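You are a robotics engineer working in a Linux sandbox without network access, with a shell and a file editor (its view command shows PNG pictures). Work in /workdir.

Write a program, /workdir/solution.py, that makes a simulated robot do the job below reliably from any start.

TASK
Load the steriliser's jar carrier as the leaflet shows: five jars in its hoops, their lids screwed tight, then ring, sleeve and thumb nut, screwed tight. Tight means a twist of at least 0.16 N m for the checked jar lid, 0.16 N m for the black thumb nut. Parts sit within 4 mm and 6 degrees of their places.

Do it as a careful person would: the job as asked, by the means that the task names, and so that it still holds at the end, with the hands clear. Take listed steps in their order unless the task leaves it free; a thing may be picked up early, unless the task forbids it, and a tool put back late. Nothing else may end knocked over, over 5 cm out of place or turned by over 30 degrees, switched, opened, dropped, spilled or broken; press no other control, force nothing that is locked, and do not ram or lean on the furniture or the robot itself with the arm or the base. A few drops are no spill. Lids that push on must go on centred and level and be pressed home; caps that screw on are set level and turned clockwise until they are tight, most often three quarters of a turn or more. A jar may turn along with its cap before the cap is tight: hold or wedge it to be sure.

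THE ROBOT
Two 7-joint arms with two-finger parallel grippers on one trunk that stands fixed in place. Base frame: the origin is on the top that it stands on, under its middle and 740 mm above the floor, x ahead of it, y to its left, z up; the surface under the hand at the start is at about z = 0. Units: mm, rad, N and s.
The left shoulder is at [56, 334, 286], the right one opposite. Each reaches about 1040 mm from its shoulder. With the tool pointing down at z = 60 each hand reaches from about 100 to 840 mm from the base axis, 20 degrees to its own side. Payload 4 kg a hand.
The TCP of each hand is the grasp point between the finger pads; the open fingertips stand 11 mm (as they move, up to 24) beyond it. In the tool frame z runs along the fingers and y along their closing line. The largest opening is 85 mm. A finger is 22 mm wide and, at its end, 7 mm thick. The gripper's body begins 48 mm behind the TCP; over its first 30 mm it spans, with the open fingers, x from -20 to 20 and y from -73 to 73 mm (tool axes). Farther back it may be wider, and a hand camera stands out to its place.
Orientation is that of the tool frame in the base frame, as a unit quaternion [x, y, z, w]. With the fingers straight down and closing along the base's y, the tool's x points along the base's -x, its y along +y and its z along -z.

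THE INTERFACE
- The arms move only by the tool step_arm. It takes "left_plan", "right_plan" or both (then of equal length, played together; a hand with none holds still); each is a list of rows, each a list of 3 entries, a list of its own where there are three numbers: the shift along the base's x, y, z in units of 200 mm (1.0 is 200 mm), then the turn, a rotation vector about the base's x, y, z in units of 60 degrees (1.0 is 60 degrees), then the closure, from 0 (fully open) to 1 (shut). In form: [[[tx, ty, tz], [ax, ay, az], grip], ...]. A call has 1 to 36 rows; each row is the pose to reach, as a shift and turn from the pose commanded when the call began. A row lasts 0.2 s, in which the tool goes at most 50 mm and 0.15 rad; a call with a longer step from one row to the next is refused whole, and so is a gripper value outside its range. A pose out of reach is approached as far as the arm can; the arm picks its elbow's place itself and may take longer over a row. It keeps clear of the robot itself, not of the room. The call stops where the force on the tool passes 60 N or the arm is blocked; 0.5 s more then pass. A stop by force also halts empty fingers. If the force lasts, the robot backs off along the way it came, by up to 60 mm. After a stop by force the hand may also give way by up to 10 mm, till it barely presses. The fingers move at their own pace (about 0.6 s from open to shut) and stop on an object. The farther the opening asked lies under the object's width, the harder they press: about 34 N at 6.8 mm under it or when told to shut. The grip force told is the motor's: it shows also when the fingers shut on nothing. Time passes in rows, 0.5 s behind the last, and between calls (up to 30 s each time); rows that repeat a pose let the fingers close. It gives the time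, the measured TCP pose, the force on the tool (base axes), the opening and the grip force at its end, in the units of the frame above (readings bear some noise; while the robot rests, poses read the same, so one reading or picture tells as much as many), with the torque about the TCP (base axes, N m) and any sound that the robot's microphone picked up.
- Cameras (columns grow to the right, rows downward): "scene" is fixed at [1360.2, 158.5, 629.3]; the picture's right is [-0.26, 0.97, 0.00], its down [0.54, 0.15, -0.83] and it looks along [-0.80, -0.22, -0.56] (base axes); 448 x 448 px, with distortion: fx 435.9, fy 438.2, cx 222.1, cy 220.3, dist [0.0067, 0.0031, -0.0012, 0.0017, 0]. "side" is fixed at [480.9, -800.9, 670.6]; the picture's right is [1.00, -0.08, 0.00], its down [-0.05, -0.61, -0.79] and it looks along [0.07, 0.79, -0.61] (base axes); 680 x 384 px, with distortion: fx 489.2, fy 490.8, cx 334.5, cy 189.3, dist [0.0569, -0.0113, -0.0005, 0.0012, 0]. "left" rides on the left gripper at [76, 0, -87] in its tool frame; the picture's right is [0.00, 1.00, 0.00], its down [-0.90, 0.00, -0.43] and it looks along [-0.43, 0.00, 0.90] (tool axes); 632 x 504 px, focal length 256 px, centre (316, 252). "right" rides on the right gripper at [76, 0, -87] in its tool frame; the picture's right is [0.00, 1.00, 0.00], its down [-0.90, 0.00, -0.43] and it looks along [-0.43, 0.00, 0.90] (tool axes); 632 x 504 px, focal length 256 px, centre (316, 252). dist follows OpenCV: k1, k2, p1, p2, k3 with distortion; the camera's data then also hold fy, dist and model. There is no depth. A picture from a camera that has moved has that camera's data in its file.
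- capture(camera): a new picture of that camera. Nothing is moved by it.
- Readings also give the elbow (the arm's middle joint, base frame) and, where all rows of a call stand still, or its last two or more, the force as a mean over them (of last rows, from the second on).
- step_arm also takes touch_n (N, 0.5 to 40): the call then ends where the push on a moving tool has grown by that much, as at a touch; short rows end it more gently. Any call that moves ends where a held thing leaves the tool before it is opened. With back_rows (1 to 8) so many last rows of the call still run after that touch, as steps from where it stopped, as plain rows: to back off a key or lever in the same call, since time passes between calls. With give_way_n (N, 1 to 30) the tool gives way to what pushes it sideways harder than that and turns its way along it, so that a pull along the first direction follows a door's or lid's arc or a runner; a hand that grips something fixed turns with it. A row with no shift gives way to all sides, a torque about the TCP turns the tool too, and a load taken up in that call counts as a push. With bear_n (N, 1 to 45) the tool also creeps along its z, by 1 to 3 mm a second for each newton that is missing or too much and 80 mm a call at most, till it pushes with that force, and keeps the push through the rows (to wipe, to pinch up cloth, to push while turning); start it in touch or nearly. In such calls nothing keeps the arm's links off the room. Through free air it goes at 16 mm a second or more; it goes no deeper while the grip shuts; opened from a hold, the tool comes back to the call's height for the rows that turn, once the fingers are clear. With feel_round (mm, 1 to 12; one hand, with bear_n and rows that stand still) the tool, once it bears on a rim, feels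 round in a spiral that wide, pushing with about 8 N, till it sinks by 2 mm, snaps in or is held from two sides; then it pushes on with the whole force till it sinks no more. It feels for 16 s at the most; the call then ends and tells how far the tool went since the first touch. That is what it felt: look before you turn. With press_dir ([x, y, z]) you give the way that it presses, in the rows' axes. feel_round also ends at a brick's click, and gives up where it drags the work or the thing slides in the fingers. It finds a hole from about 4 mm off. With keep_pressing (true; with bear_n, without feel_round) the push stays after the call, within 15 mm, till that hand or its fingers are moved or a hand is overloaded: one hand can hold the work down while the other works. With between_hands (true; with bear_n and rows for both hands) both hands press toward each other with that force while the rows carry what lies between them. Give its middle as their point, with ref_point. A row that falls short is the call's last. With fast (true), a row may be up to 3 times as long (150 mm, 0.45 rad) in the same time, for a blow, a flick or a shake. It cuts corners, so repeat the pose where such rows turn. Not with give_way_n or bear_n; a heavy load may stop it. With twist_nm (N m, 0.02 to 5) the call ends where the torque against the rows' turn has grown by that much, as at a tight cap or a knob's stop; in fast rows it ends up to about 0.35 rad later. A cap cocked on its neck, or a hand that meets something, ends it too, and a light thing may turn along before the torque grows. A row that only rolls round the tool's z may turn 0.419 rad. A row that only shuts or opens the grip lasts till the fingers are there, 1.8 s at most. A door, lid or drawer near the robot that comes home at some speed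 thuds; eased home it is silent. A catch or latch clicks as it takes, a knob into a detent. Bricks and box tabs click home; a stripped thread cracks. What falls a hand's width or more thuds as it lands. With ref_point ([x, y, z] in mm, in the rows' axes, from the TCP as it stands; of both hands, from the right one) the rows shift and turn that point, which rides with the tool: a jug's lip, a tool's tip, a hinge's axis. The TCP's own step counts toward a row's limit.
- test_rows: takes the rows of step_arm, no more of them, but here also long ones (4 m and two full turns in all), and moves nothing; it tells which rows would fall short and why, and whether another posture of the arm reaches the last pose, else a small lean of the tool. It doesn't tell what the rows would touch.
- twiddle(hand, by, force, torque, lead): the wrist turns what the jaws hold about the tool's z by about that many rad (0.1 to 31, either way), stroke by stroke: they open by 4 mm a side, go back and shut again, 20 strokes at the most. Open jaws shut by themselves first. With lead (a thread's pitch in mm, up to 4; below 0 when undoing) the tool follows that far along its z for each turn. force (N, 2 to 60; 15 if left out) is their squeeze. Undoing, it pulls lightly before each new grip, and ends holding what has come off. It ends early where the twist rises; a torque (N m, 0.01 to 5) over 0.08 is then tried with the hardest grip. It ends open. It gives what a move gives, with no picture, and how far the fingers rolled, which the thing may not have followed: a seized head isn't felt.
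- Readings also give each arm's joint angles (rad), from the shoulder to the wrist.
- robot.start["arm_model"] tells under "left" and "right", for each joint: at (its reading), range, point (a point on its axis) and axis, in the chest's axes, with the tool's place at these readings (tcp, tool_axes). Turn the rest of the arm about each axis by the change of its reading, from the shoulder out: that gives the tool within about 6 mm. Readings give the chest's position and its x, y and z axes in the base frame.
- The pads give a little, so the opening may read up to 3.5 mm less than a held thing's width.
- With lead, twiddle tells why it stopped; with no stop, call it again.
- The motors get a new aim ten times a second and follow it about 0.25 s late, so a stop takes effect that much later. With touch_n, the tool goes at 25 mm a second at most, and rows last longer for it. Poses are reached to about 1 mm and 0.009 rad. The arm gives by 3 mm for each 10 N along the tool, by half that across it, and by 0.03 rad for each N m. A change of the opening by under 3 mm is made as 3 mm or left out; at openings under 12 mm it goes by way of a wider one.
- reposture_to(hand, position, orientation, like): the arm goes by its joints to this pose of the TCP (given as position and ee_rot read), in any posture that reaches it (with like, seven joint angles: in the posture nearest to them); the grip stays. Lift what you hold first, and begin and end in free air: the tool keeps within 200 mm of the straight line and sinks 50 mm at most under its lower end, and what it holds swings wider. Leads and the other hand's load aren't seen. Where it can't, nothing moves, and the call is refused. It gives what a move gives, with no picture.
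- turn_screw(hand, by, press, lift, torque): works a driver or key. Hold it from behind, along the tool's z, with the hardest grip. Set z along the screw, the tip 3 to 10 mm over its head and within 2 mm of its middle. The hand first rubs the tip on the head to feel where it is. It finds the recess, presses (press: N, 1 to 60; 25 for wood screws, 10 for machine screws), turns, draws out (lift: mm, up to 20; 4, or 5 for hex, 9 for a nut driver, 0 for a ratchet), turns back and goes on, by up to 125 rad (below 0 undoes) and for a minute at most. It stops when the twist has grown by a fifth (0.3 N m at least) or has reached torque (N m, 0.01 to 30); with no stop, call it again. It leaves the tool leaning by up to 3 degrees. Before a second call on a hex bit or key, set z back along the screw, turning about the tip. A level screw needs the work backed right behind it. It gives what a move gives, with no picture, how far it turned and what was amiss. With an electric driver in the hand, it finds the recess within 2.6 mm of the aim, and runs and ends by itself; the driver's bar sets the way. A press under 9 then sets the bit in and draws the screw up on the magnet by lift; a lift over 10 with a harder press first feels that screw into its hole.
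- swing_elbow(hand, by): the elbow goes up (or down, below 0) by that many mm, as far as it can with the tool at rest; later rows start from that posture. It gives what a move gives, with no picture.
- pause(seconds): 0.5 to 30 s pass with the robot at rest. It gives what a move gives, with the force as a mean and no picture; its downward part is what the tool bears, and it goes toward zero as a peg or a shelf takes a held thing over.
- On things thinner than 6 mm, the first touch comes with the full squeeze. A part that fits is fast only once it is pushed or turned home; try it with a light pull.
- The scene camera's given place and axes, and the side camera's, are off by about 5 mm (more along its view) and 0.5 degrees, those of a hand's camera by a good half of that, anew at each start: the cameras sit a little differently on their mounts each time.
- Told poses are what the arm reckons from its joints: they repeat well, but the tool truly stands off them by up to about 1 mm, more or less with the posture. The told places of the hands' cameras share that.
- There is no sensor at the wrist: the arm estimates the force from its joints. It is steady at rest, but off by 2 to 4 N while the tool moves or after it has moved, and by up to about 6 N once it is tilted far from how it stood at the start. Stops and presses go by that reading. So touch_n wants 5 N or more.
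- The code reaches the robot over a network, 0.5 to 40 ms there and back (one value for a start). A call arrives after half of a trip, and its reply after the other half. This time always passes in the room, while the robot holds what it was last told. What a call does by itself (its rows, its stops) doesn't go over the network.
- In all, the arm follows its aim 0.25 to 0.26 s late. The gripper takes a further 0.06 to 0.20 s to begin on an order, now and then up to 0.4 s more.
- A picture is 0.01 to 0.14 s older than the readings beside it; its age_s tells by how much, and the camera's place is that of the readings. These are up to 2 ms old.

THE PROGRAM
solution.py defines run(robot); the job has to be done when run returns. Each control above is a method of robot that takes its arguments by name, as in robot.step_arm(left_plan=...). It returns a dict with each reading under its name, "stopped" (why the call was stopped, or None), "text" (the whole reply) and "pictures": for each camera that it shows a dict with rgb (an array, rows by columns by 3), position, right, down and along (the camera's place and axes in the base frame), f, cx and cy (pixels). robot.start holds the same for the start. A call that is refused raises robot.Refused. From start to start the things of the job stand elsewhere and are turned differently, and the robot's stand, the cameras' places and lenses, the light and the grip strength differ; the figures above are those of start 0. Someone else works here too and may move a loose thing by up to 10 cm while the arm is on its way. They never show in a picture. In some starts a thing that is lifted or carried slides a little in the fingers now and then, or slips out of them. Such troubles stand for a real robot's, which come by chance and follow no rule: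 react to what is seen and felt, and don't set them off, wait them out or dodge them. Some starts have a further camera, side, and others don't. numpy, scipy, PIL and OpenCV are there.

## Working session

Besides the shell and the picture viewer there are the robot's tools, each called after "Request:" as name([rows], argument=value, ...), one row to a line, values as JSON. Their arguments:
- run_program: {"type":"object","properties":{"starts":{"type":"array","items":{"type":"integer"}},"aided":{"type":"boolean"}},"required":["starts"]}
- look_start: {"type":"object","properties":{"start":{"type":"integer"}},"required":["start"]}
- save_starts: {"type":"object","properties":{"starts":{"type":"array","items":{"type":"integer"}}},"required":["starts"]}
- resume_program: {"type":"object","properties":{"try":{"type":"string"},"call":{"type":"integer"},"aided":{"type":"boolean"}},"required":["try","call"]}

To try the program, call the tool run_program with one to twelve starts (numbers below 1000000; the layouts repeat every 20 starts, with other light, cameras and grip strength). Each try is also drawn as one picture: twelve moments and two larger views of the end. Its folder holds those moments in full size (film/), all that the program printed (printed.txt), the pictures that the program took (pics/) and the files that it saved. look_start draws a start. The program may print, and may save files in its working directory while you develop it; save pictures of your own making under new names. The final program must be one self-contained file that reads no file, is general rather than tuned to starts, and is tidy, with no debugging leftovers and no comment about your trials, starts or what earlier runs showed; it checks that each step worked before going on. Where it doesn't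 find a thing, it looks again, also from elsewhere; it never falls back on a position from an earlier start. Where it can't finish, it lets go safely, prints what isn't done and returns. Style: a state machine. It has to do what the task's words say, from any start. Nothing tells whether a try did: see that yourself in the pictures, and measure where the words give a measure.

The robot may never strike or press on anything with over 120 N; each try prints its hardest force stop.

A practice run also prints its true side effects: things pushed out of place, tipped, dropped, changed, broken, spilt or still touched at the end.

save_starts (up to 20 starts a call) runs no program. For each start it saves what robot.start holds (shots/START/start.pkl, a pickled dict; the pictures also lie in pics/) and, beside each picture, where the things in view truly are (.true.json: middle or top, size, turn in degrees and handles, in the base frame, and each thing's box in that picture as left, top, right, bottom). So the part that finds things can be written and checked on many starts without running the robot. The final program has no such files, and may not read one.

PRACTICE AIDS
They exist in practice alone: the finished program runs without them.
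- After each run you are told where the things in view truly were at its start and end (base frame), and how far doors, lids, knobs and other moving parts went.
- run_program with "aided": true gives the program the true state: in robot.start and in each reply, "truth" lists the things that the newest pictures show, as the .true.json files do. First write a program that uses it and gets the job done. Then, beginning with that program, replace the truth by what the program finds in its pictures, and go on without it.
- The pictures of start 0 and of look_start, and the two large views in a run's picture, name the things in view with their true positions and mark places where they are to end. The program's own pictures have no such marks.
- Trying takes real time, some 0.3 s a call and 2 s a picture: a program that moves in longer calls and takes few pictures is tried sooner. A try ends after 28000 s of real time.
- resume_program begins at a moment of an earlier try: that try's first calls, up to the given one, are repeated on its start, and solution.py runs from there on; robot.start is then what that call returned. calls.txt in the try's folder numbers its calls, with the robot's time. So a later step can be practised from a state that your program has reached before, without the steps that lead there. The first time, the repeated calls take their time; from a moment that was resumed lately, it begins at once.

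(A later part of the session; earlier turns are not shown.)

```bash
cd /workdir && ls && wc -l src/*.py dev/log.py && cat src/a_geom.py
```

```text
dev
pics
runs
shots
solution.py
src
start0
v
   162 src/a_geom.py
   512 src/b_world.py
   207 src/c_view.py
   399 src/d_find.py
   252 src/e_plan.py
   421 src/f_job.py
    68 dev/log.py
  2021 total
import itertools
import math

import cv2
import numpy as np
from scipy import ndimage, sparse
from scipy.optimize import least_squares
from scipy.sparse.csgraph import dijkstra
from scipy.spatial.transform import Rotation

# ---------------------------------------------------------------- geometry

UP = np.array([0.0, 0.0, 1.0])
FINGERS_DOWN = np.diag([-1.0, 1.0, -1.0])
LENS = np.array([76.0, 0.0, -87.0])
LENS_AXES = np.array([[0, -0.9022, -0.4313], [1, 0, 0], [0, -0.4313, 0.9022]])


def vec(*values):
    return np.array(values, float)


def unit(v):
    return np.asarray(v, float) / max(np.linalg.norm(v), 1e-12)


def norm(v):
    return float(np.linalg.norm(v))


def rot(rotvec):
    return Rotation.from_rotvec(rotvec).as_matrix()


def rotvec(matrix):
    return Rotation.from_matrix(matrix).as_rotvec()


def heading(angle):
    return vec(math.cos(angle), math.sin(angle), 0)


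def bearing(v):
    return math.atan2(v[1], v[0])


def wrap(angle):
    return (angle + np.pi) % (2 * np.pi) - np.pi


def at_height(p, z):
    return vec(p[0], p[1], z)


def gap(a, b):
    """Distance between two places as seen from above."""
    return math.hypot(a[0] - b[0], a[1] - b[1])


def angle_between(a, b):
    return math.acos(float(np.clip(unit(a) @ unit(b), -1, 1)))


def swing(a, b):
    """The smallest rotation that takes direction a to direction b."""
    axis = np.cross(a, b)
    if norm(axis) < 1e-9:
        return np.eye(3) if np.dot(a, b) > 0 else rot(np.pi * across(a)[0])
    return rot(unit(axis) * angle_between(a, b))


def across(axis):
    """Two unit vectors at right angles to an axis and to each other."""
    u = unit(np.cross(axis, UP if abs(unit(axis)[2]) < 0.9 else vec(0, -1, 0)))
    return u, np.cross(unit(axis), u)


def tool(yaw, pitch=0.0):
    """Fingers down with the camera looking along yaw; pitch lifts the fingertips that way."""
    return rot(yaw * UP) @ rot(vec(0, -pitch, 0)) @ FINGERS_DOWN


def skew(v):
    return np.array([[0, -v[2], v[1]], [v[2], 0, -v[0]], [-v[1], v[0], 0]], float)


class Chain:
    """Kinematics of one seven-joint arm, for many postures at once."""

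    def __init__(self, model, chest):
        self.low, self.high = np.array(model["range"]).T
        self.axes = np.array([unit(a) for a in model["axis"]])
        self.points = np.array(model["point"]) + chest
        self.tcp = np.array(model["tcp"]) + chest
        self.frame = Rotation.from_matrix(np.array(model["tool_axes"]).T).as_matrix()
        p, R, points, axes = self.forward(-np.array(model["at"]))
        self.tcp, self.frame, self.points, self.axes = p[0], R[0], points[0], axes[0]
        self.shoulder = at_height(self.points[0], self.points[1][2])
        self.upper, self.fore = np.diff(self.points[[1, 3, 5], 2])
        self.hand = self.tcp[2] - self.points[5][2]
        self.signs = np.sign(self.axes.sum(1))

    def forward(self, q):
        """Tool place and axes, and a point and direction on each joint's axis."""
        q = np.atleast_2d(q)
        R, t = np.tile(np.eye(3), (len(q), 1, 1)), np.zeros((len(q), 3))
        points, axes = np.empty((len(q), 7, 3)), np.empty((len(q), 7, 3))
        sin, cos = np.sin(q)[:, :, None, None], np.cos(q)[:, :, None, None]
        for i in range(7):
            points[:, i], axes[:, i] = R @ self.points[i] + t, R @ self.axes[i]
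            K = skew(self.axes[i])
            R = R @ (np.eye(3) + sin[:, i] * K + (1 - cos[:, i]) * (K @ K))
            t = points[:, i] - R @ self.points[i]
        return R @ self.tcp + t, R @ self.frame, points, axes

    def refine(self, q, p, R, rounds=8):
        """The postures nearest to q that reach the pose, and which of them truly do."""
        q = np.atleast_2d(q).copy()
        for i in range(rounds + 1):
            tcp, frame, points, axes = self.forward(q)
            turn = Rotation.from_matrix(R @ frame.transpose(0, 2, 1)).as_rotvec()
            miss = np.hstack([(p - tcp) / 300, turn])
            good = np.abs(miss).max(1) < 2e-4
            if good.all() or i == rounds:
                break
            J = np.concatenate([np.cross(axes, tcp[:, None] - points) / 300, axes], axis=2)
            step = (J @ np.linalg.solve(J.transpose(0, 2, 1) @ J + 1e-5 * np.eye(6), miss[..., None]))[..., 0]
            q += step * np.minimum(1, 0.5 / np.maximum(np.abs(step).max(1, keepdims=True), 1e-9))
        return q, good

    def slack(self, q):
        """How far the nearest joint is from its end."""
        return np.minimum(q - self.low, self.high - q).min(-1)

    def postures(self, p, R, swivels=np.radians(np.arange(-90, 91, 15))):
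        """Postures that reach the pose, with the elbow swung to several places."""
        reach = p - self.hand * R[:, 2] - self.shoulder
        d = norm(reach)
        if not 235 < d < self.upper + self.fore - 4:
            return np.empty((0, 7))
        line = reach / d
        high = unit(UP - line[2] * line)
        along = (d * d + self.upper ** 2 - self.fore ** 2) / (2 * d)
        out = math.sqrt(self.upper ** 2 - along ** 2)
        upper = (along * line + out * (np.cos(swivels)[:, None] * high
                                       + np.sin(swivels)[:, None] * np.cross(line, high))) / self.upper
        fore = (reach - self.upper * upper) / self.fore
        hinge = np.cross(upper, fore)
        hinge /= np.linalg.norm(hinge, axis=1, keepdims=True)
        first = euler_zyz(np.stack([np.cross(hinge, upper), hinge, upper], axis=2))
        last = euler_zyz(np.stack([np.cross(hinge, fore), hinge, fore], axis=1) @ R @ self.frame.T)
        bend = np.arccos(np.clip((upper * fore).sum(1), -1, 1))
        q = np.column_stack([first, bend, last])
        leaning_back = q * vec(1, -1, 1, 1, 1, 1, 1) + vec(np.pi, 0, np.pi, 0, 0, 0, 0)
        q = np.where((np.abs(q[:, 2]) > 2.4)[:, None], leaning_back, q)
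        q, good = self.refine(wrap(q * self.signs), p, R)
        return q[good & (self.slack(q) > 0.04)]


def euler_zyz(R):
    return np.column_stack([np.arctan2(R[:, 1, 2], R[:, 0, 2]), np.arccos(np.clip(R[:, 2, 2], -1, 1)),
                            np.arctan2(R[:, 2, 1], -R[:, 2, 0])])
```

```bash
cd /workdir && cat src/b_world.py
```

```text
# ---------------------------------------------------------------- the things and the room they take

SIZES = {"jar": (27.0, 66.0), "lid": (26.0, 10.5), "ring": (74.0, 22.0), "sleeve": (10.0, 40.0), "nut": (16.0, 17.0),
         "post": (4.0, 20.0)}
COUNTS = {"jar": 5, "lid": 5, "ring": 1, "sleeve": 1, "nut": 1}
HUB_RADIUS, RING_THICKNESS = 11.0, 3.0
BOARD_TOP, BOARD_HALF = 12.0, vec(345, 170)
PLATE_TOP, PLATE_RADIUS = 20.4, 103.0
HOOP_TOP, HOOP_CIRCLE = 48.0, 66.0
POST_TOP, POST_RADIUS = 171.0, 4.0
SEATS = {"jar": PLATE_TOP, "lid": 80.3, "ring": 88.3, "sleeve": 110.3, "nut": 159.0}
ENTRIES = {"jar": HOOP_TOP, "lid": 86.4, "ring": POST_TOP, "sleeve": POST_TOP, "nut": POST_TOP}
SCREWED_DOWN = {"lid": 77.8, "nut": 150.6}
LEAFLET_SIZE = vec(420, 193, 265)
EASY_REACH = 695.0
FIFTH = 2 * np.pi / 5


class Trouble(Exception):
    """A step did not work out."""


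class Thing:
    """A round part: its middle, its axis (foot to top), its turn about the vertical and its slot in the carrier."""

    def __init__(self, kind, centre, axis=UP, spin=0.0, slot=None):
        self.kind, self.centre, self.axis, self.spin = kind, np.array(centre, float), unit(axis), spin
        self.radius, self.height = SIZES[kind]
        self.slot, self.tight = slot, False

    def __repr__(self):
        return "%s at (%.1f, %.1f, %.1f), tilted %.0f deg" % (self.kind, *self.centre, math.degrees(self.tilt))

    @property
    def fitted(self):
        return self.slot is not None

    @property
    def flat(self):
        return self.kind in ("lid", "nut", "ring")

    @property
    def tilt(self):
        return angle_between(self.axis, UP)

    @property
    def look(self):
        return "lying " + self.kind if self.tilt > 1.1 and self.kind in ("jar", "sleeve") else self.kind

    @property
    def top(self):
        return self.centre + self.axis * self.height / 2

    @property
    def foot(self):
        return self.centre - self.axis * self.height / 2

    @property
    def grip_width(self):
        return 2 * (HUB_RADIUS if self.kind == "ring" else self.radius)

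    def moved(self, R, shift):
        spin = bearing(swing(UP, R @ self.axis).T @ R @ swing(UP, self.axis) @ heading(self.spin))
        return Thing(self.kind, R @ self.centre + shift, R @ self.axis, spin)

    def held_from(self, pose):
        """The same thing in the frame of a tool pose."""
        return self.moved(pose[1].T, -pose[1].T @ pose[0])

    def adopt(self, other):
        self.centre, self.axis, self.spin = other.centre, other.axis, other.spin

    def cylinders(self):
        if self.kind != "ring":
            return [(self.centre, self.axis, self.radius, self.height / 2)]
        return [(self.centre, self.axis, HUB_RADIUS, self.height / 2),
                (self.foot + self.axis * RING_THICKNESS / 2, self.axis, self.radius, RING_THICKNESS / 2)]

    def shell(self):
        """Points on the outside, for clearance checks."""
        rims = [circle(c + a * h * end, a, r, 12 if r < 40 else 30)
                for c, a, r, h in self.cylinders() for end in ((-1, 0, 1) if h > 10 else (-1, 1))]
        return np.vstack(rims + [self.foot[None]])


def circle(centre, axis, radius, count):
    u, v = across(axis)
    t = np.arange(count)[:, None] * 2 * np.pi / count
    return centre + radius * (np.cos(t) * u + np.sin(t) * v)


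class Flat:
    """The place and turn of something that stands level: carrier, board or leaflet."""

    def __init__(self, x, y, yaw):
        self.centre, self.yaw = vec(x, y, 0), float(yaw)

    def __repr__(self):
        return "(%.1f, %.1f), turned %.1f deg" % (*self.centre[:2], math.degrees(self.yaw))

    def to_base(self, local):
        return np.asarray(local) @ rot(self.yaw * UP).T + self.centre

    def to_local(self, points):
        return (np.asarray(points) - self.centre) @ rot(self.yaw * UP)


def box_distance(local, half):
    d = np.abs(local) - half
    return np.linalg.norm(np.maximum(d, 0), axis=-1) + np.minimum(d.max(-1), 0)


class World:
    """What is known of the table."""

    def __init__(self):
        self.things = []
        self.carrier = self.post = self.board = self.leaflet = None
        self.pegs = []

    def of(self, kind, fitted=None):
        return [t for t in self.things if t.kind == kind and fitted in (None, t.fitted)]

    def fitted(self):
        return [t for t in self.things if t.fitted]

    def in_slot(self, kind, slot):
        return next((t for t in self.of(kind) if t.slot == slot), None)

    def free_slots(self, kind):
        return [slot for slot in range(COUNTS[kind]) if self.in_slot(kind, slot) is None]

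    def seat(self, kind, slot):
        """A part as it stands when it has just been set in its slot."""
        if kind == "jar":
            place = self.carrier.centre + HOOP_CIRCLE * heading(self.carrier.yaw + slot * FIFTH)
        else:
            place = self.in_slot("jar", slot).top if kind == "lid" else self.post
        return Thing(kind, at_height(place, SEATS[kind] + SIZES[kind][1] / 2), UP, self.carrier.yaw, slot)

    def covered(self, thing):
        """Whether a fitted part lies under a later one."""
        later = list(COUNTS)[list(COUNTS).index(thing.kind) + 1:]
        return bool(later) and self.in_slot(later[0], thing.slot if thing.kind == "jar" else 0) is not None

    def ring_turn(self, ring):
        """How far the ring's spokes are turned from the hoops."""
        return wrap(5 * (ring.spin - self.carrier.yaw)) / 5

    def within_board(self, p):
        """How far a place lies inside the board's edge; below zero outside."""
        return -float(box_distance(self.board.to_local(p)[:2], BOARD_HALF))

    def floor(self, p):
        return BOARD_TOP if self.within_board(p) > 0 else 0.0

    def distance(self, points, skip=()):
        """Distance of points from the nearest thing; skip may name things, "floor" and "carrier"."""
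        shapes = [(vec(-90, 0, 330), unit(vec(-0.3, 0, 1)), 75, 400), (vec(0, 0, 45), UP, 75, 45)]
        shapes += [c for t in self.things if t not in skip for c in t.cylinders()]
        shapes += [(at_height(peg, 19), UP, 5, 7) for peg in self.pegs]
        if self.carrier is not None and "carrier" not in skip:
            shapes += [(at_height(self.carrier.centre, HOOP_TOP / 2), UP, PLATE_RADIUS, HOOP_TOP / 2),
                       (at_height(self.carrier.centre, POST_TOP / 2), UP, POST_RADIUS, POST_TOP / 2)]
        centres, axes, radii, halves = (np.array(column) for column in zip(*shapes))
        flat = points.reshape(-1, 3)
        along = flat @ axes.T - (centres * axes).sum(1)
        square = (flat ** 2).sum(1)[:, None] - 2 * flat @ centres.T + (centres ** 2).sum(1)
        side, end = np.sqrt(np.maximum(square - along ** 2, 0)) - radii, np.abs(along) - halves
        d = np.where((side > 0) & (end > 0), np.sqrt(side ** 2 + end ** 2), np.maximum(side, end)).min(1)
        if "floor" not in skip:
            d = np.minimum(d, flat[:, 2])
            if self.board is not None:
                d = np.minimum(d, box_distance(self.board.to_local(flat), vec(*BOARD_HALF, BOARD_TOP)))
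        return np.minimum(d, self.leaflet_distance(flat)).reshape(points.shape[:-1])

    def relief(self, places, reach, skip=()):
        """Height of the highest thing within reach of each place."""
        places = np.pad(places[..., :2], [(0, 0)] * (places.ndim - 1) + [(0, 1)])
        discs = [(vec(60, 330, 0), 65, 400), (vec(60, -330, 0), 65, 400), (vec(0, 0, 0), 90, 400),
                 (self.carrier.centre, PLATE_RADIUS, HOOP_TOP), (self.carrier.centre, POST_RADIUS, POST_TOP)]
        discs += [(peg, 5, 26) for peg in self.pegs]
        for centre, axis, radius, half in [c for t in self.things if t not in skip for c in t.cylinders()]:
            lean = math.hypot(*axis[:2])
            discs.append((centre, math.hypot(radius, half * lean), centre[2] + half * abs(axis[2]) + radius * lean))
        height = np.where(box_distance(self.board.to_local(places)[..., :2], BOARD_HALF) < reach, BOARD_TOP, 0.0)
        for centre, radius, top in discs:
            near = np.linalg.norm(places[..., :2] - centre[:2], axis=-1) < radius + reach
            height = np.where(near, np.maximum(height, top), height)
        near = box_distance(self.leaflet.to_local(places)[..., :2], LEAFLET_SIZE[:2] / 2) < reach + 25
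        return np.where(near, LEAFLET_SIZE[2], height)

    def low_way(self, start, goal, reach, skip, shoulder, cell=10.0):
        """A way, as seen from above, that keeps over low ground, over the board and within an arm's reach."""
        low = np.minimum(start, goal)[:2] - 260
        count = ((np.maximum(start, goal)[:2] + 260 - low) / cell).astype(int)
        places = low + cell * np.stack(np.indices(count), axis=-1)
        inside = -box_distance(self.board.to_local(np.pad(places, ((0, 0), (0, 0), (0, 1))))[..., :2], BOARD_HALF)
        toll = 1 + np.clip(1 - inside / 50, 0, 3) + np.maximum(self.relief(places, reach + 7, skip) - 14, 0) / 6
        farthest = max(EASY_REACH, gap(start, shoulder), gap(goal, shoulder))
        toll += np.maximum(np.linalg.norm(places - shoulder[:2], axis=-1) - farthest, 0)
        index = np.arange(toll.size).reshape(toll.shape)[2:-2, 2:-2].ravel()
        hops = [(0, 1), (1, 0), (1, 1), (1, -1), (1, 2), (1, -2), (2, 1), (2, -1)]
        ends = np.concatenate([index + i * count[1] + j for i, j in hops])
        lengths = np.repeat([math.hypot(*hop) for hop in hops], len(index))
        index = np.tile(index, len(hops))
        graph = sparse.csr_matrix((lengths * (toll.flat[index] + toll.flat[ends]), (index, ends)), (toll.size,) * 2)
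        first, last = (np.ravel_multi_index(np.round((p[:2] - low) / cell).astype(int), count) for p in (start, goal))
        before = dijkstra(graph, False, first, return_predecessors=True)[1]
        nodes = [last]
        while nodes[-1] != first:
            nodes.append(before[nodes[-1]])
        way = np.vstack([start[:2], places.reshape(-1, 2)[nodes[-2:0:-1]], goal[:2]])
        way[1:-1] = ndimage.uniform_filter1d(way, 3, axis=0)[1:-1]
        return way

    def leaflet_distance(self, points):
        """The leaflet leans back towards its +y; until it is found it may be anywhere."""
        _, depth, height = LEAFLET_SIZE
        if self.leaflet is None:
            return points[:, 2] - height + 10
        local = self.leaflet.to_local(points) - UP * height / 2
        face = local @ unit(vec(0, -height, depth))
        return np.maximum(box_distance(local, LEAFLET_SIZE / 2), face) - 6


# ---------------------------------------------------------------- the arms

FULL_OPENING = 85.0


def fingertip(opening):
    """How far the fingertips stand beyond the TCP."""
    return float(np.interp(opening, [0, 20, 32, 52, 60, 72, 85], [24, 24, 23.3, 20.5, 18.7, 15.4, 11]))


def hand_spheres(opening):
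    """Spheres (x, y, z, radius) in the tool frame that cover the gripper."""
    y, tip, shut = opening / 2, fingertip(opening), 1 - opening / FULL_OPENING
    half = [(x, y + out, tip - back, 0) for x in (-11, 0, 11)
            for out, back in ((0, 0), (7, 0), (0, 12), (12, 10), (0, 25), (13, 24), (0, 38), (14, 38))]
    outer = np.linspace(vec(y + 24, tip - 54), vec(62 - 7 * shut ** 2, -88 + 23 * shut), 4)
    inner = np.linspace(vec(y + 8, tip - 48), vec(13, -82), 4)
    half += [(x, a, b, 10) for x in (-8, 8) for a, b in np.vstack([outer, inner])]
    half += [(0, 10, -66, 18), (0, 28, -82, 20), (-42, 4, -92, 15), (-42, 4, -110, 15), (58, 24, -153, 25)]
    half += [(27 * math.cos(a), 27 * math.sin(a), -108, 13) for a in np.radians([22, 67, 112, 157])]
    middle = [(82, 0, -99, 20), (52, 0, -114, 11), (58, 0, -153, 25)]
    middle += [(0, 0, z, 41) for z in (-135, -170, -205, -240, -275)]
    return np.vstack([half, np.array(half) * vec(1, -1, 1, 1), middle])


def link_spheres(points):
    """Centres and radii of spheres that cover the links, from the foot to the wrist."""
    shoulder, elbow, wrist = points[:, 1], points[:, 3], points[:, 5]
    foot = points[:, 0] * vec(1, 1, 0)
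    centres = [foot + UP * z for z in (25, 70, 115, 160, 205)] + [shoulder]
    centres += [shoulder + (elbow - shoulder) * k / 7 for k in range(1, 8)]
    centres += [elbow + (wrist - elbow) * k / 6 for k in range(1, 7)]
    radii = vec(58, 58, 56, 56, 62, 80, 70, 60, 54, 54, 58, 66, 76, 64, 54, 48, 48, 52, 60)
    return np.stack(centres, axis=1), radii


def between(start, end, count):
    """Evenly spaced poses after start, up to end."""
    turn = rotvec(end[1] @ start[1].T)
    return [(start[0] + (end[0] - start[0]) * k / count, rot(turn * k / count) @ start[1])
            for k in range(1, count + 1)]


def steps_between(start, end, shift, turn):
    return int(max(norm(end[0] - start[0]) / shift, norm(rotvec(end[1] @ start[1].T)) / turn)) + 1


class Rig:
    """The robot with its newest reading."""

    def __init__(self, robot, world):
        self.robot, self.world, self.reading = robot, world, robot.start
        self.hands = [Hand(self, "left"), Hand(self, "right")]

    def call(self, name, **arguments):
        try:
            reply = getattr(self.robot, name)(**arguments)
        except self.robot.Refused as refusal:
            raise Trouble("%s was refused: %s" % (name, refusal))
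        self.reading = {**self.reading, **reply}
        return reply


class Hand:
    """One arm: where it can go without touching anything, and moving it there."""

    def __init__(self, rig, side):
        self.rig, self.world, self.side = rig, rig.world, side
        self.chain = Chain(rig.reading["arm_model"][side], np.array(rig.reading["chest position"]))
        self.aim, self.asked = self.pose, self.opening
        self.load = self.held = None
        self.mount = np.zeros(6)
        way = 1 if side == "left" else -1
        self.parked = min(self.chain.postures(vec(300, 520 * way, 400), tool(-0.6 * way)), key=lambda q: abs(q[2]))
        self.random = np.random.default_rng(0)

    def read(self, name):
        return np.array(self.rig.reading["%s_%s" % (self.side, name)], float)

    @property
    def pose(self):
        return self.read("position"), Rotation.from_quat(self.read("ee_rot")).as_matrix()

    @property
    def joints(self):
        return self.read("joint angles")

    @property
    def opening(self):
        return float(self.read("gripper_width"))

    @property
    def push(self):
        return float(self.read("wrist_force")[2])

    @property
    def twist(self):
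        return float(self.read("torque")[2])

    @property
    def carried(self):
        return self.held.moved(self.pose[1], self.pose[0])

    def take(self, thing):
        """Notes that the fingers have closed on a thing, which centres it between them."""
        self.load, self.held = thing, thing.held_from(self.pose)
        spin = self.carried.spin
        self.held.centre[1], self.held.axis = 0, unit(self.held.axis * (1, 0, 1))
        self.held = Thing(thing.kind, self.carried.centre, self.carried.axis, spin).held_from(self.pose)

    def grips(self, thing):
        """Whether the fingers press on something as wide as this thing."""
        return self.read("gripper_force") > 10 and -8 < self.opening - thing.grip_width < 4

    def look(self):
        return View(self.rig.call("capture", camera=self.side)["pictures"][self.side], self.mount, self.opening)

    @property
    def other(self):
        return next(hand for hand in self.rig.hands if hand is not self)

    def spheres(self, q, opening=None):
        p, R, points, _ = self.chain.forward(q)
        hand = hand_spheres(self.opening if opening is None else opening)
        links, radii = link_spheres(points)
        return p[:, None] + hand[:, :3] @ R.transpose(0, 2, 1), hand[:, 3], links, radii

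    def link_room(self, q, beside=None):
        """Room from the arm's links to the things and to the robot itself, the other arm being parked or beside."""
        hand, hand_radii, links, radii = self.spheres(q)
        room = (self.world.distance(links[:, 6:]) - radii[6:]).min(1)
        big = hand_radii >= 15
        moving, moving_radii = np.hstack([links[:, 6:], hand[:, big]]), np.r_[radii[6:], hand_radii[big]]
        own = np.linalg.norm(moving[:, 11:, None] - links[:, None, :8], axis=-1) - moving_radii[11:, None] - radii[:8]
        theirs, _, their_links, _ = self.other.spheres(self.other.parked if beside is None else beside)
        fixed = np.vstack([their_links[0], theirs[0, big]])
        fixed_radii = np.r_[radii[:6] - 10, radii[6:] + 25, hand_radii[big] + 25]
        apart = np.linalg.norm(moving[:, :, None] - fixed, axis=-1) - moving_radii[:, None] - fixed_radii
        return np.minimum(room, np.minimum(own.min((1, 2)) + 10, apart.min((1, 2))))

    def travel_room(self, q):
        """Room of the whole arm with its load."""
        p, R, _, _ = self.chain.forward(q)
        hand = hand_spheres(self.opening)
        if self.load is not None:
            hand = np.vstack([hand, np.pad(self.held.shell(), ((0, 0), (0, 1)))])
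        points = p[:, None] + hand[:, :3] @ R.transpose(0, 2, 1)
        room = (self.world.distance(points, [self.load]) - hand[:, 3]).min(1)
        return np.minimum(room, self.link_room(q, self.other.joints))

    def follow(self, q, poses):
        """Of postures at the first pose, those that get along straight lines through the others."""
        start = q = q[self.link_room(q) > 6] if len(q) else q
        slack = self.chain.slack(q)
        for a, b in zip(poses, poses[1:]):
            for p, R in between(a, b, steps_between(a, b, 60, 0.5)):
                if not len(q):
                    break
                q, good = self.chain.refine(q, p, R)
                good &= (self.chain.slack(q) > 0.1) & (q[:, 3] > 0.3) & (self.link_room(q) > 6)
                start, q, slack = start[good], q[good], np.minimum(slack, self.chain.slack(q))[good]
        return start, slack

    def posture_for(self, poses, origin=None):
        """The best posture from which to go through these poses, and its cost; None where there is none."""
        q, slack = self.follow(self.chain.postures(*poses[0]), poses)
        if not len(q):
            return None, math.inf
        origin = self.joints if origin is None else origin
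        change = np.abs(q - origin)
        cost = (change.max(1) + 0.15 * change.sum(1) + 0.8 * np.abs(q[:, 2]) + 6 * np.maximum(0.3 - slack, 0)
                + 3 * np.maximum(0.7 - q[:, 3], 0) + np.maximum(50 - self.link_room(q), 0) / 25)
        return q[cost.argmin()], float(cost.min())

    def trace(self, poses, **stops):
        """Passes through poses, one in each row; tells whether a stop that was asked for ended that."""
        grip = float(np.clip(1 - self.asked / FULL_OPENING, 0, 1))
        for first in range(0, len(poses), 36):
            part, (p, R) = poses[first:first + 36], self.aim
            rows = [[((q - p) / 200).tolist(), (rotvec(S @ R.T) / (np.pi / 3)).tolist(), grip] for q, S in part]
            stopped = self.rig.call("step_arm", **{self.side + "_plan": rows}, **stops)["stopped"]
            missed = norm(self.pose[0] - part[-1][0]) > 3 or norm(rotvec(self.pose[1] @ part[-1][1].T)) > 0.04
            self.aim = self.pose if stopped or "bear_n" in stops or (missed and not stops) else part[-1]
            if not stops and (stopped or missed) or self.load is not None and "left the tool" in (stopped or ""):
                raise Trouble("the %s hand did not get where it was sent (%s)" % (self.side, stopped))
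            if stopped:
                return True
        return False

    def line(self, p=None, R=None, opening=None, pace=45.0, turn=0.14, dwell=0, **stops):
        goal = (self.aim[0] if p is None else np.array(p, float), self.aim[1] if R is None else R)
        self.asked = self.asked if opening is None else float(np.clip(opening, 0, FULL_OPENING))
        return self.trace(between(self.aim, goal, steps_between(self.aim, goal, pace, turn)) + [goal] * dwell, **stops)

    def set_opening(self, opening):
        self.line(opening=opening, dwell=1)

    def free_between(self, a, b, room):
        """Whether the way keeps the wanted room, or near its two ends at least the room that there is."""
        count = int(np.abs(b - a).max() / 0.12 + np.abs(b - a)[:4].max() / 0.03) + 2
        q = np.linspace(a, b, count)
        moved = np.linalg.norm(self.chain.forward(q)[0][:, None] - room[0], axis=-1)
        needed = np.minimum(room[2], (room[1] + 0.025 * min(room[2], 6) * moved).min(1))
        return all((self.travel_room(q[i::4]) >= needed[i::4]).all() for i in range(min(4, count)))

    def raised(self, q, lift):
        """A posture like q with the hand higher, or as much of that as the arm allows."""
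        p, R, _, _ = self.chain.forward(q)
        up, good = self.chain.refine(q, p[0] + UP * lift, R[0], 14)
        if good[0] and self.chain.slack(up)[0] > 0.08 and up[0, 3] > 0.25:
            return up[0]
        return q - vec(0, np.sign(q[1]) * lift / max(gap(p[0], self.chain.shoulder), 300), 0, 0, 0, 0, 0)

    def route(self, goal, margin):
        """Postures to pass on a free way to the goal posture."""
        start = self.joints
        ends = np.array([start, goal])
        room = (self.chain.forward(ends)[0], self.travel_room(ends) - (1 if margin > 2 else 5), margin)
        if room[1][1] < -4 * (margin <= 2):
            return None

        def shortened(way):
            if not all(self.free_between(a, b, room) for a, b in zip(way, way[1:]) if a is not b):
                return None
            kept = [way[0]]
            for here, after in zip(way[1:], way[2:]):
                if not self.free_between(kept[-1], after, room):
                    kept.append(here)
            return kept[1:] + [goal]

        if self.free_between(start, goal, room):
            return [goal]
        heights = room[0][:, 2]
        for level in sorted(set(heights.max() + vec(0, 45, 100)) | {240, 300, 370, 440}):
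            tops = [self.raised(q, level - z) if level > z + 10 else q for q, z in zip((start, goal), heights)]
            way = shortened([start, *tops, goal])
            if way:
                return way
        for _ in range(80):
            tops = [self.raised(q, self.random.uniform(20, 300)) for q in (start, goal)]
            middle = (tops[0] + tops[1]) / 2 + self.random.normal(size=7) * vec(0.4, 0.3, 0.4, 0.3, 0.3, 0.3, 0.6)
            if self.chain.slack(middle) > 0.1 and middle[3] > 0.3 and self.travel_room(middle)[0] > margin:
                way = shortened([start, tops[0], middle, tops[1], goal])
                if way:
                    return way
        return None

    def travel(self, goal):
        """Goes to a posture through free air, in pieces short enough to be followed as planned."""
        way = self.route(goal, 25) or self.route(goal, 14) or self.route(goal, 6) or self.route(goal, 1)
        if way is None:
            raise Trouble("the %s arm has no free way" % self.side)
        for q in way:
            start = self.joints
            if np.abs(q - start).max() < 0.01:
                continue
            for piece in np.linspace(start, q, self.pieces(start, q) + 1)[1:]:
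                p, R, _, _ = self.chain.forward(piece)
                stopped = self.rig.call("reposture_to", hand=self.side, position=p[0].tolist(), like=piece.tolist(),
                                        orientation=Rotation.from_matrix(R[0]).as_quat().tolist())["stopped"]
                self.aim = (p[0], R[0])
                if stopped or norm(self.pose[0] - p[0]) > 4:
                    self.aim = self.pose
                    raise Trouble("the %s arm was held up on its way (%s)" % (self.side, stopped))

    def pieces(self, a, b):
        for count in range(1, 6):
            path = self.chain.forward(np.linspace(a, b, 8 * count + 1))[0]
            parts = [path[8 * i:8 * i + 9] for i in range(count)]
            if all(np.linalg.norm(part - np.linspace(part[0], part[-1], 9), axis=1).max() < 130
                   and part[:, 2].min() > min(part[0, 2], part[-1, 2]) - 30 for part in parts):
                return count
        return 6

    def park(self):
        if np.abs(self.joints - self.parked).max() > 0.1:
            self.travel(self.parked)

    def go(self, poses):
        """Goes to the first of these poses in a posture from which the others can be reached."""
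        q, _ = self.posture_for(poses)
        if q is None:
            raise Trouble("the %s hand cannot reach there" % self.side)
        self.travel(q)
```

```bash
cd /workdir && cat src/f_job.py
```

```text
# ---------------------------------------------------------------- the job, as a state machine

# Places over the table from which each hand's camera looks round: x, y, and its heading and pitch in degrees.
LOOKOUTS = {"right": [(430, -330, 180, 8), (590, -260, 40, 10), (470, -90, 100, 0)],
            "left": [(430, 260, 170, 8), (620, 260, -40, 12), (560, 90, -90, 0)]}
LOOKOUT_HEIGHT, INSPECTION_HEIGHT = 320.0, 215.0
SQUEEZE = 8.0
LID_PRESS, LID_TWIST, LID_PRESS_OPENING = 37.0, 0.19, 32.0
NUT_TWIST = 0.25
MOST_TROUBLES, MOST_SEARCHES, MOST_TRANSFERS = 30, 4, 70


class Job:
    """Each state is a method that does one step, checks it and returns the next state."""

    def __init__(self, robot):
        self.world = World()
        self.rig = Rig(robot, self.world)
        self.planner = Planner(self.rig)
        self.hand = self.rig.hands[1]
        self.inspector = self.transfer = self.thing = self.doubt = None
        self.calibrated = self.second_look = False
        self.troubles = self.searches = self.transfers = self.rounds = 0
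        self.random = np.random.default_rng(0)

    def run(self):
        state = self.start
        while state is not None:
            try:
                state = state()
            except Trouble as trouble:
                print("%s: %s" % (state.__name__, trouble))
                self.troubles += 1
                self.planner.variety = min(self.troubles, 4)
                state = self.recover if self.troubles < MOST_TROUBLES else self.leave

    # ------------------------------------------------------------ moves that several states share

    def use(self, hand):
        hand.other.park()
        self.hand = hand

    def views_of(self, place, height):
        """Two pictures of a place from above, taken side by side."""
        hand, options = self.hand, []
        out = np.cross(at_height(place, 0) - at_height(hand.chain.shoulder, 0), UP)
        for pitch in 0, 0.3, -0.4, 0.6, 0.85:
            for yaw in np.radians(np.arange(0, 360, 20)):
                R = rot(unit(out) * pitch) @ tool(yaw)
                middle = at_height(place, 0) + R[:, 2] * height / R[2, 2] - 25 * R[:, 0]
                poses = sorted(((middle + side * R[:, 1], R) for side in (-42, 42)),
                               key=lambda pose: norm(pose[0] - hand.pose[0]))
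                if room(self.world, poses, hand.opening).min() > 12:
                    options.append((hand.posture_for(poses)[1] + self.planner.variety * self.random.random(), poses))
            cost, poses = min(options, key=lambda option: option[0], default=(math.inf, None))
            if cost < math.inf:
                hand.go(poses)
                first = hand.look()
                hand.line(*poses[1])
                return [first, hand.look()]
        raise Trouble("the %s hand cannot get a view of (%.0f, %.0f)" % (hand.side, *place[:2]))

    def hover_over(self, thing, opening, low, sweep):
        """Brings the empty hand above a fitted part, from where it can go down to low and turn by sweep."""
        hand, top = self.hand, thing.top[2] + fingertip(opening) + 12
        skip = [t for t in self.world.fitted() if t.slot == thing.slot and gap(t.centre, thing.centre) < 10]
        skip += ["carrier"] * (ENTRIES[thing.kind] == POST_TOP)
        options = []
        for hand in hand, hand.other:
            for yaw in np.radians(np.arange(0, 360, 10)):
                poses = [(at_height(thing.centre, z), tool(yaw + turn))
                         for z, turn in ((top, 0), (low, 0), (low, sweep / 2), (low, sweep))]
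                free = room(self.world, poses, opening, skip).min()
                if free > 2:
                    options.append((hand.posture_for(poses)[1] + 0.4 * max(12 - free, 0), poses))
            cost, poses = min(options, key=lambda option: option[0], default=(math.inf, None))
            if cost < math.inf:
                self.use(hand)
                hand.set_opening(opening)
                hand.go(poses)
                return
        raise Trouble("no hand can reach the fitted %s" % thing.kind)

    def take_hold(self, thing, sweep):
        """Grips a fitted part from above so that it can be turned by sweep."""
        low = thing.foot[2] + GRIPS[thing.kind][0] - GRIPS[thing.kind][1] + fingertip(thing.grip_width)
        self.hover_over(thing, thing.grip_width + 12, low, sweep)
        self.descend((at_height(thing.centre, low), self.hand.aim[1]))
        self.grip(thing)

    def descend(self, pose):
        """Brings the open fingers round a thing."""
        if self.hand.line(*pose, pace=8, touch_n=10) and norm(self.hand.pose[0] - pose[0]) > 3:
            raise Trouble("the fingers met something on their way down")

    def grip(self, thing):
        self.hand.line(opening=thing.grip_width - SQUEEZE, dwell=1, twist_nm=2)
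        if not self.hand.grips(thing):
            raise Trouble("the fingers did not close on the %s" % thing.kind)

    def let_go(self):
        """Opens the fingers and draws them back along themselves, and off the post if they are round that."""
        hand, post = self.hand, self.world.post
        if hand.read("gripper_force") > 5:
            hand.line(opening=hand.opening + 13, dwell=1, twist_nm=2)
        hand.load = None
        p = hand.aim[0] - RETREAT * hand.aim[1][:, 2]
        if post is not None and gap(p, post) < 30:
            p[2] = max(p[2], INSPECTION_HEIGHT)
        if hand.line(p, pace=30, twist_nm=2):
            hand.line(p, pace=30, twist_nm=2)

    # ------------------------------------------------------------ finding things

    def start(self):
        for hand in self.rig.hands:
            hand.line(at_height(hand.pose[0], max(hand.pose[0][2], LOOKOUT_HEIGHT)))
        return self.survey

    def survey(self):
        """Looks over the whole table with both hands' cameras and finds everything anew."""
        world, views = self.world, []
        if self.doubt is not None:
            views += self.views_of(self.doubt, INSPECTION_HEIGHT + 25)
        for hand in self.hand, self.hand.other:
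            self.use(hand)
            for x, y, yaw, pitch in LOOKOUTS[hand.side]:
                shift = self.random.uniform(-1, 1, 3) * min(self.searches + self.troubles, 2)
                pose = (vec(x + 30 * shift[0], y + 30 * shift[1], LOOKOUT_HEIGHT),
                        tool(math.radians(yaw + 15 * shift[2]), math.radians(pitch)))
                if hand.posture_for([pose])[0] is not None:
                    hand.go([pose])
                    views.append(hand.look())
        locate_carrier(world, views)
        if not self.calibrated:
            self.calibrate(views)
        find_parts(world, views)
        self.inspector = self.doubt = None
        self.searches += 1
        return self.choose

    def calibrate(self, views):
        """Corrects both cameras' mounts on the carrier's plate, and finds the board and the leaflet."""
        world = self.world
        own = {hand: [view for view in views if view.mount is hand.mount] for hand in self.rig.hands}
        find_furniture(world, views)
        for hand in self.hand, self.hand.other:
            self.use(hand)
            out = bearing(world.carrier.centre - hand.chain.shoulder)
            for turn, back in (60, 20), (180, -10), (300, 50):
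                yaw = out + math.radians(turn)
                pose = at_height(world.carrier.centre - back * heading(yaw), INSPECTION_HEIGHT), tool(yaw)
                if room(world, [pose], hand.opening)[0] > 12 and hand.posture_for([pose])[0] is not None:
                    hand.go([pose])
                    own[hand].append(hand.look())
            track_carrier(world, own[hand][-2:])
            world.carrier = calibrate(own[hand], world.carrier)
        find_furniture(world, views)
        self.calibrated = True

    def inspect(self):
        """Measures the carrier and all that is in it with the working hand's camera."""
        self.inspector = None
        views = self.views_of(self.world.carrier.centre, INSPECTION_HEIGHT)
        track_carrier(self.world, views)
        read_carrier(self.world, views)
        self.inspector = self.hand
        return self.choose

    # ------------------------------------------------------------ what comes next

    def choose(self):
        world = self.world
        for thing in world.fitted():
            self.thing, self.rounds = thing, 0
            if thing.kind in SCREWED_DOWN and not thing.tight:
                return (self.screw_lid if thing.kind == "lid" else self.screw_nut) if self.inspector else self.inspect
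            if thing.kind == "ring" and abs(world.ring_turn(thing)) > 0.045 and not world.of("sleeve", True):
                return self.turn_ring if self.inspector else self.inspect
        kind = next((kind for kind in COUNTS if world.free_slots(kind)), None)
        if kind is None:
            return self.leave if self.inspector else self.inspect
        if len(world.things) < sum(COUNTS.values()) and self.searches < 2:
            return self.survey
        self.transfer = self.planner.plan(world.of(kind, False))
        if self.transfer is None:
            return self.survey if self.searches < MOST_SEARCHES else self.leave
        self.use(self.transfer.hand)
        if self.transfer.goal.fitted and self.inspector is not self.hand:
            return self.inspect
        self.transfers += 1
        return self.fetch if self.transfers < MOST_TRANSFERS else self.leave

    # ------------------------------------------------------------ taking, carrying and setting down

    def fetch(self):
        """Looks at the part from close by, and takes it."""
        world, hand, transfer = self.world, self.hand, self.transfer
        thing = self.thing = transfer.thing
        others, views = [t for t in world.things if t is not thing], []
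        hand.set_opening(GRIPS[thing.kind][2])
        hand.travel(transfer.posture)
        for pose in looking_poses(transfer.pose, transfer.side):
            if views:
                hand.line(*pose)
            views.append(hand.look())
            found = search_parts(world, thing.kind, views, 1, others, thing.centre, 14)
            if not found:
                world.things.remove(thing)
                raise Trouble("the %s is no longer where it was" % thing.kind)
        found = found[0]
        if found.look == "lying sleeve" and found.axis @ thing.axis < 0:
            found.axis = -found.axis
        changed = norm(found.centre - thing.centre) > 6 or angle_between(found.axis, thing.axis) > 0.08
        R = swing(thing.axis, found.axis) @ transfer.pose[1]
        thing.adopt(found)
        pose = grasp_pose(world, thing, R)
        if pose is None or changed and not self.second_look:
            self.second_look = True
            return self.choose
        self.second_look = False
        hand.line(pose[0] - 26 * R[:, 2], R)
        self.descend(pose)
        self.grip(thing)
        hand.take(thing)
        return self.carry

    def carry(self):
        self.carry_to(self.transfer.goal)
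        return self.insert if self.transfer.goal.fitted else self.set_down

    def carry_to(self, goal):
        hand = self.hand
        carry = Carry(hand, hand.load, goal)
        for most_raised in RAISES:
            for path, ending in carry.options(hand.aim, hand.held, most_raised, 12):
                if len(hand.follow(hand.joints[None], [hand.aim] + path[1::2] + ending)[0]):
                    hand.trace(path)
                    return
        raise Trouble("there is no way to carry the %s" % goal.kind)

    def check_load(self):
        """Measures how the part lies in the fingers now."""
        hand = self.hand
        carried, value = measure_held(hand.carried, hand.look(), hand.pose[1])
        if value < 0.3 or not hand.grips(carried):
            raise Trouble("the %s is not seen in the fingers" % carried.kind)
        hand.held = carried.held_from(hand.pose)
        return carried

    def set_down(self):
        """Lowers the part until the table or the board bears it, and lets go."""
        hand, thing = self.hand, self.hand.load
        drop = hand.carried.shell()[:, 2].min() - self.world.floor(hand.carried.centre)
        hand.line(hand.aim[0] - UP * (drop + 8), pace=4, touch_n=6)
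        thing.adopt(hand.carried)
        if thing.look == thing.kind:
            thing.adopt(Thing(thing.kind, at_height(thing.centre, self.world.floor(thing.centre) + thing.height / 2),
                              UP, thing.spin))
        self.let_go()
        return self.choose

    def insert(self):
        """Sets the part in its hoop, on its jar or on the post."""
        hand, thing, goal = self.hand, self.hand.load, self.transfer.goal
        carried = self.check_load()
        if carried.tilt > 0.12:
            raise Trouble("the %s has tilted in the fingers" % thing.kind)
        R = swing(carried.axis, UP) @ hand.pose[1]
        if thing.kind == "ring":
            R = rot(-self.world.ring_turn(carried) * UP) @ R
        p = goal.centre - R @ hand.held.centre
        hand.line(p + UP * (ENTRIES[thing.kind] + 5 - goal.foot[2]), R)
        for feeling in False, True:
            if feeling:
                hand.line(dwell=2, bear_n=8, feel_round=5)
            hand.line(at_height(hand.aim[0], p[2] - 5), pace=5, touch_n=6)
            if hand.pose[0][2] < p[2] + 4.5:
                break
        else:
            raise Trouble("the %s does not go down in its place" % thing.kind)
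        thing.adopt(goal)
        thing.slot, hand.load, self.rounds, self.searches = goal.slot, None, 0, 1
        if thing.kind in SCREWED_DOWN:
            return self.screw_lid if thing.kind == "lid" else self.screw_nut
        self.let_go()
        return self.inspect

    # ------------------------------------------------------------ screwing

    def screw_lid(self):
        """Turns the lid down in strokes, with a light push, until the jar turns along."""
        hand, lid = self.hand, self.thing
        if not hand.grips(lid):
            self.take_hold(lid, -STROKE)
            hand = self.hand
        yaw, z = bearing(-hand.aim[1][:, 0]), hand.pose[0][2]
        lowest = SCREWED_DOWN["lid"] + 2 + fingertip(lid.grip_width)
        for stroke in range(4):
            if stroke:
                hand.line(R=tool(yaw), turn=0.4)
                self.grip(lid)
            hand.line(at_height(lid.centre, z - 3), twist_nm=2)
            z = max(z - 0.9, lowest)
            hand.line(at_height(lid.centre, z - 3), tool(yaw - STROKE), twist_nm=0.6)
            hand.line(opening=lid.grip_width + 8, dwell=1, twist_nm=2)
            hand.line(at_height(lid.centre, z), twist_nm=2)
        hand.line(at_height(lid.centre, lid.top[2] + fingertip(LID_PRESS_OPENING) + 5), tool(yaw - STROKE / 2 + 0.2))
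        return self.tighten_lid

    def tighten_lid(self):
        """Presses the jar onto the plate with the fingertips on its lid, so that it cannot turn, and twists."""
        hand, lid = self.hand, self.thing
        start = hand.aim
        inwards = -(UP + 0.2 * unit(at_height(lid.centre - hand.chain.shoulder, 0)))
        down = SCREWED_DOWN["lid"] + lid.height + fingertip(LID_PRESS_OPENING)
        for _ in range(3):
            hand.line(*start, opening=LID_PRESS_OPENING, dwell=1)
            idle = hand.push
            if not hand.line(at_height(lid.centre, down - 7), pace=3, touch_n=6):
                raise Trouble("the fingertips do not find the lid")
            touch, first = hand.pose[0][2], hand.push
            hand.line(at_height(lid.centre, touch) + 14 * inwards, pace=5, twist_nm=2)
            give = np.clip(14 / (hand.push - first + 2), 0.4, 0.7)
            hand.line(hand.aim[0] + (LID_PRESS + idle - hand.push) * give * inwards, pace=5, twist_nm=2)
            hand.line(R=rot(-0.35 * UP) @ start[1], turn=0.1, twist_nm=0.9)
            twist = hand.twist
            hand.line(opening=LID_PRESS_OPENING - 5, dwell=1, twist_nm=2)
            twist -= hand.twist
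            while hand.line(start[0], pace=12, twist_nm=2) and hand.pose[0][2] < start[0][2] - 2:
                pass
            if twist > LID_TWIST and touch < down + 2.5:
                lid.tight = True
                lid.centre[2] = SCREWED_DOWN["lid"] + lid.height / 2
                return self.inspect
        self.rounds += 1
        if self.rounds > 2:
            raise Trouble("a lid does not get tight")
        return self.screw_lid

    def turn_ring(self):
        """Turns the ring on the post until its spokes point at the lids."""
        ring = self.thing
        turn = -self.world.ring_turn(ring)
        self.take_hold(ring, turn)
        self.hand.line(R=rot(turn * UP) @ self.hand.aim[1], turn=0.05, twist_nm=1)
        self.let_go()
        self.transfers += 1
        return self.inspect if self.transfers < MOST_TRANSFERS else self.leave

    def screw_nut(self):
        """Runs the nut down the post until the twist rises, and tries that once more."""
        nut = self.thing
        if not self.hand.grips(nut):
            self.take_hold(nut, -STROKE)
        hand, stops = self.hand, 0
        for _ in range(8):
            reply = self.rig.call("twiddle", hand=hand.side, by=20, lead=1.5, torque=NUT_TWIST, force=15)
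            hand.aim, hand.asked = hand.pose, hand.opening
            stops = stops + 1 if "torque asked for" in (reply["stopped"] or "") else 0
            if stops == 2:
                break
        else:
            raise Trouble("the nut does not get tight")
        nut.tight = True
        nut.centre[2] = SCREWED_DOWN["nut"] + nut.height / 2
        self.let_go()
        return self.inspect

    # ------------------------------------------------------------ when something went wrong, and at the end

    def recover(self):
        """Puts down what the hand still holds, draws back, and has everything looked at again."""
        hand = self.hand
        hand.aim = hand.pose
        self.doubt = None if self.world.board is None else hand.pose[0] + 20 * hand.pose[1][:, 2]
        if hand.load is not None and hand.grips(hand.load):
            self.put_down()
        elif hand.load is not None:
            self.world.things.remove(hand.load)
        self.let_go()
        self.searches = min(self.searches, 1)
        return self.survey

    def put_down(self):
        """Sets the held part down right here, or beside the carrier if it is above that."""
        hand, world = self.hand, self.world
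        thing = hand.load
        thing.adopt(hand.carried)
        if world.relief(thing.centre, thing.radius + 3, [thing]) > BOARD_TOP:
            for spot in self.planner.spots(thing):
                try:
                    self.carry_to(Thing(thing.kind, spot + UP * thing.height / 2))
                    break
                except Trouble:
                    if not hand.grips(thing):
                        raise
        self.set_down()
        self.doubt = thing.centre

    def leave(self):
        """Takes both hands clear, and tells what is not done."""
        try:
            if self.hand.load is not None and self.hand.grips(self.hand.load):
                self.put_down()
            self.let_go()
            for hand in self.hand, self.hand.other:
                hand.park()
        except Trouble as trouble:
            print("leave: %s" % trouble)
        left = ["%d %s not fitted" % (len(self.world.free_slots(kind)), kind)
                for kind in COUNTS if self.world.free_slots(kind)]
        left += ["%s not tight" % t.kind for t in self.world.fitted() if t.kind in SCREWED_DOWN and not t.tight]
        print("Not done: " + ", ".join(left) if left else "The carrier is loaded.")
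        return None


def run(robot):
    Job(robot).run()
```

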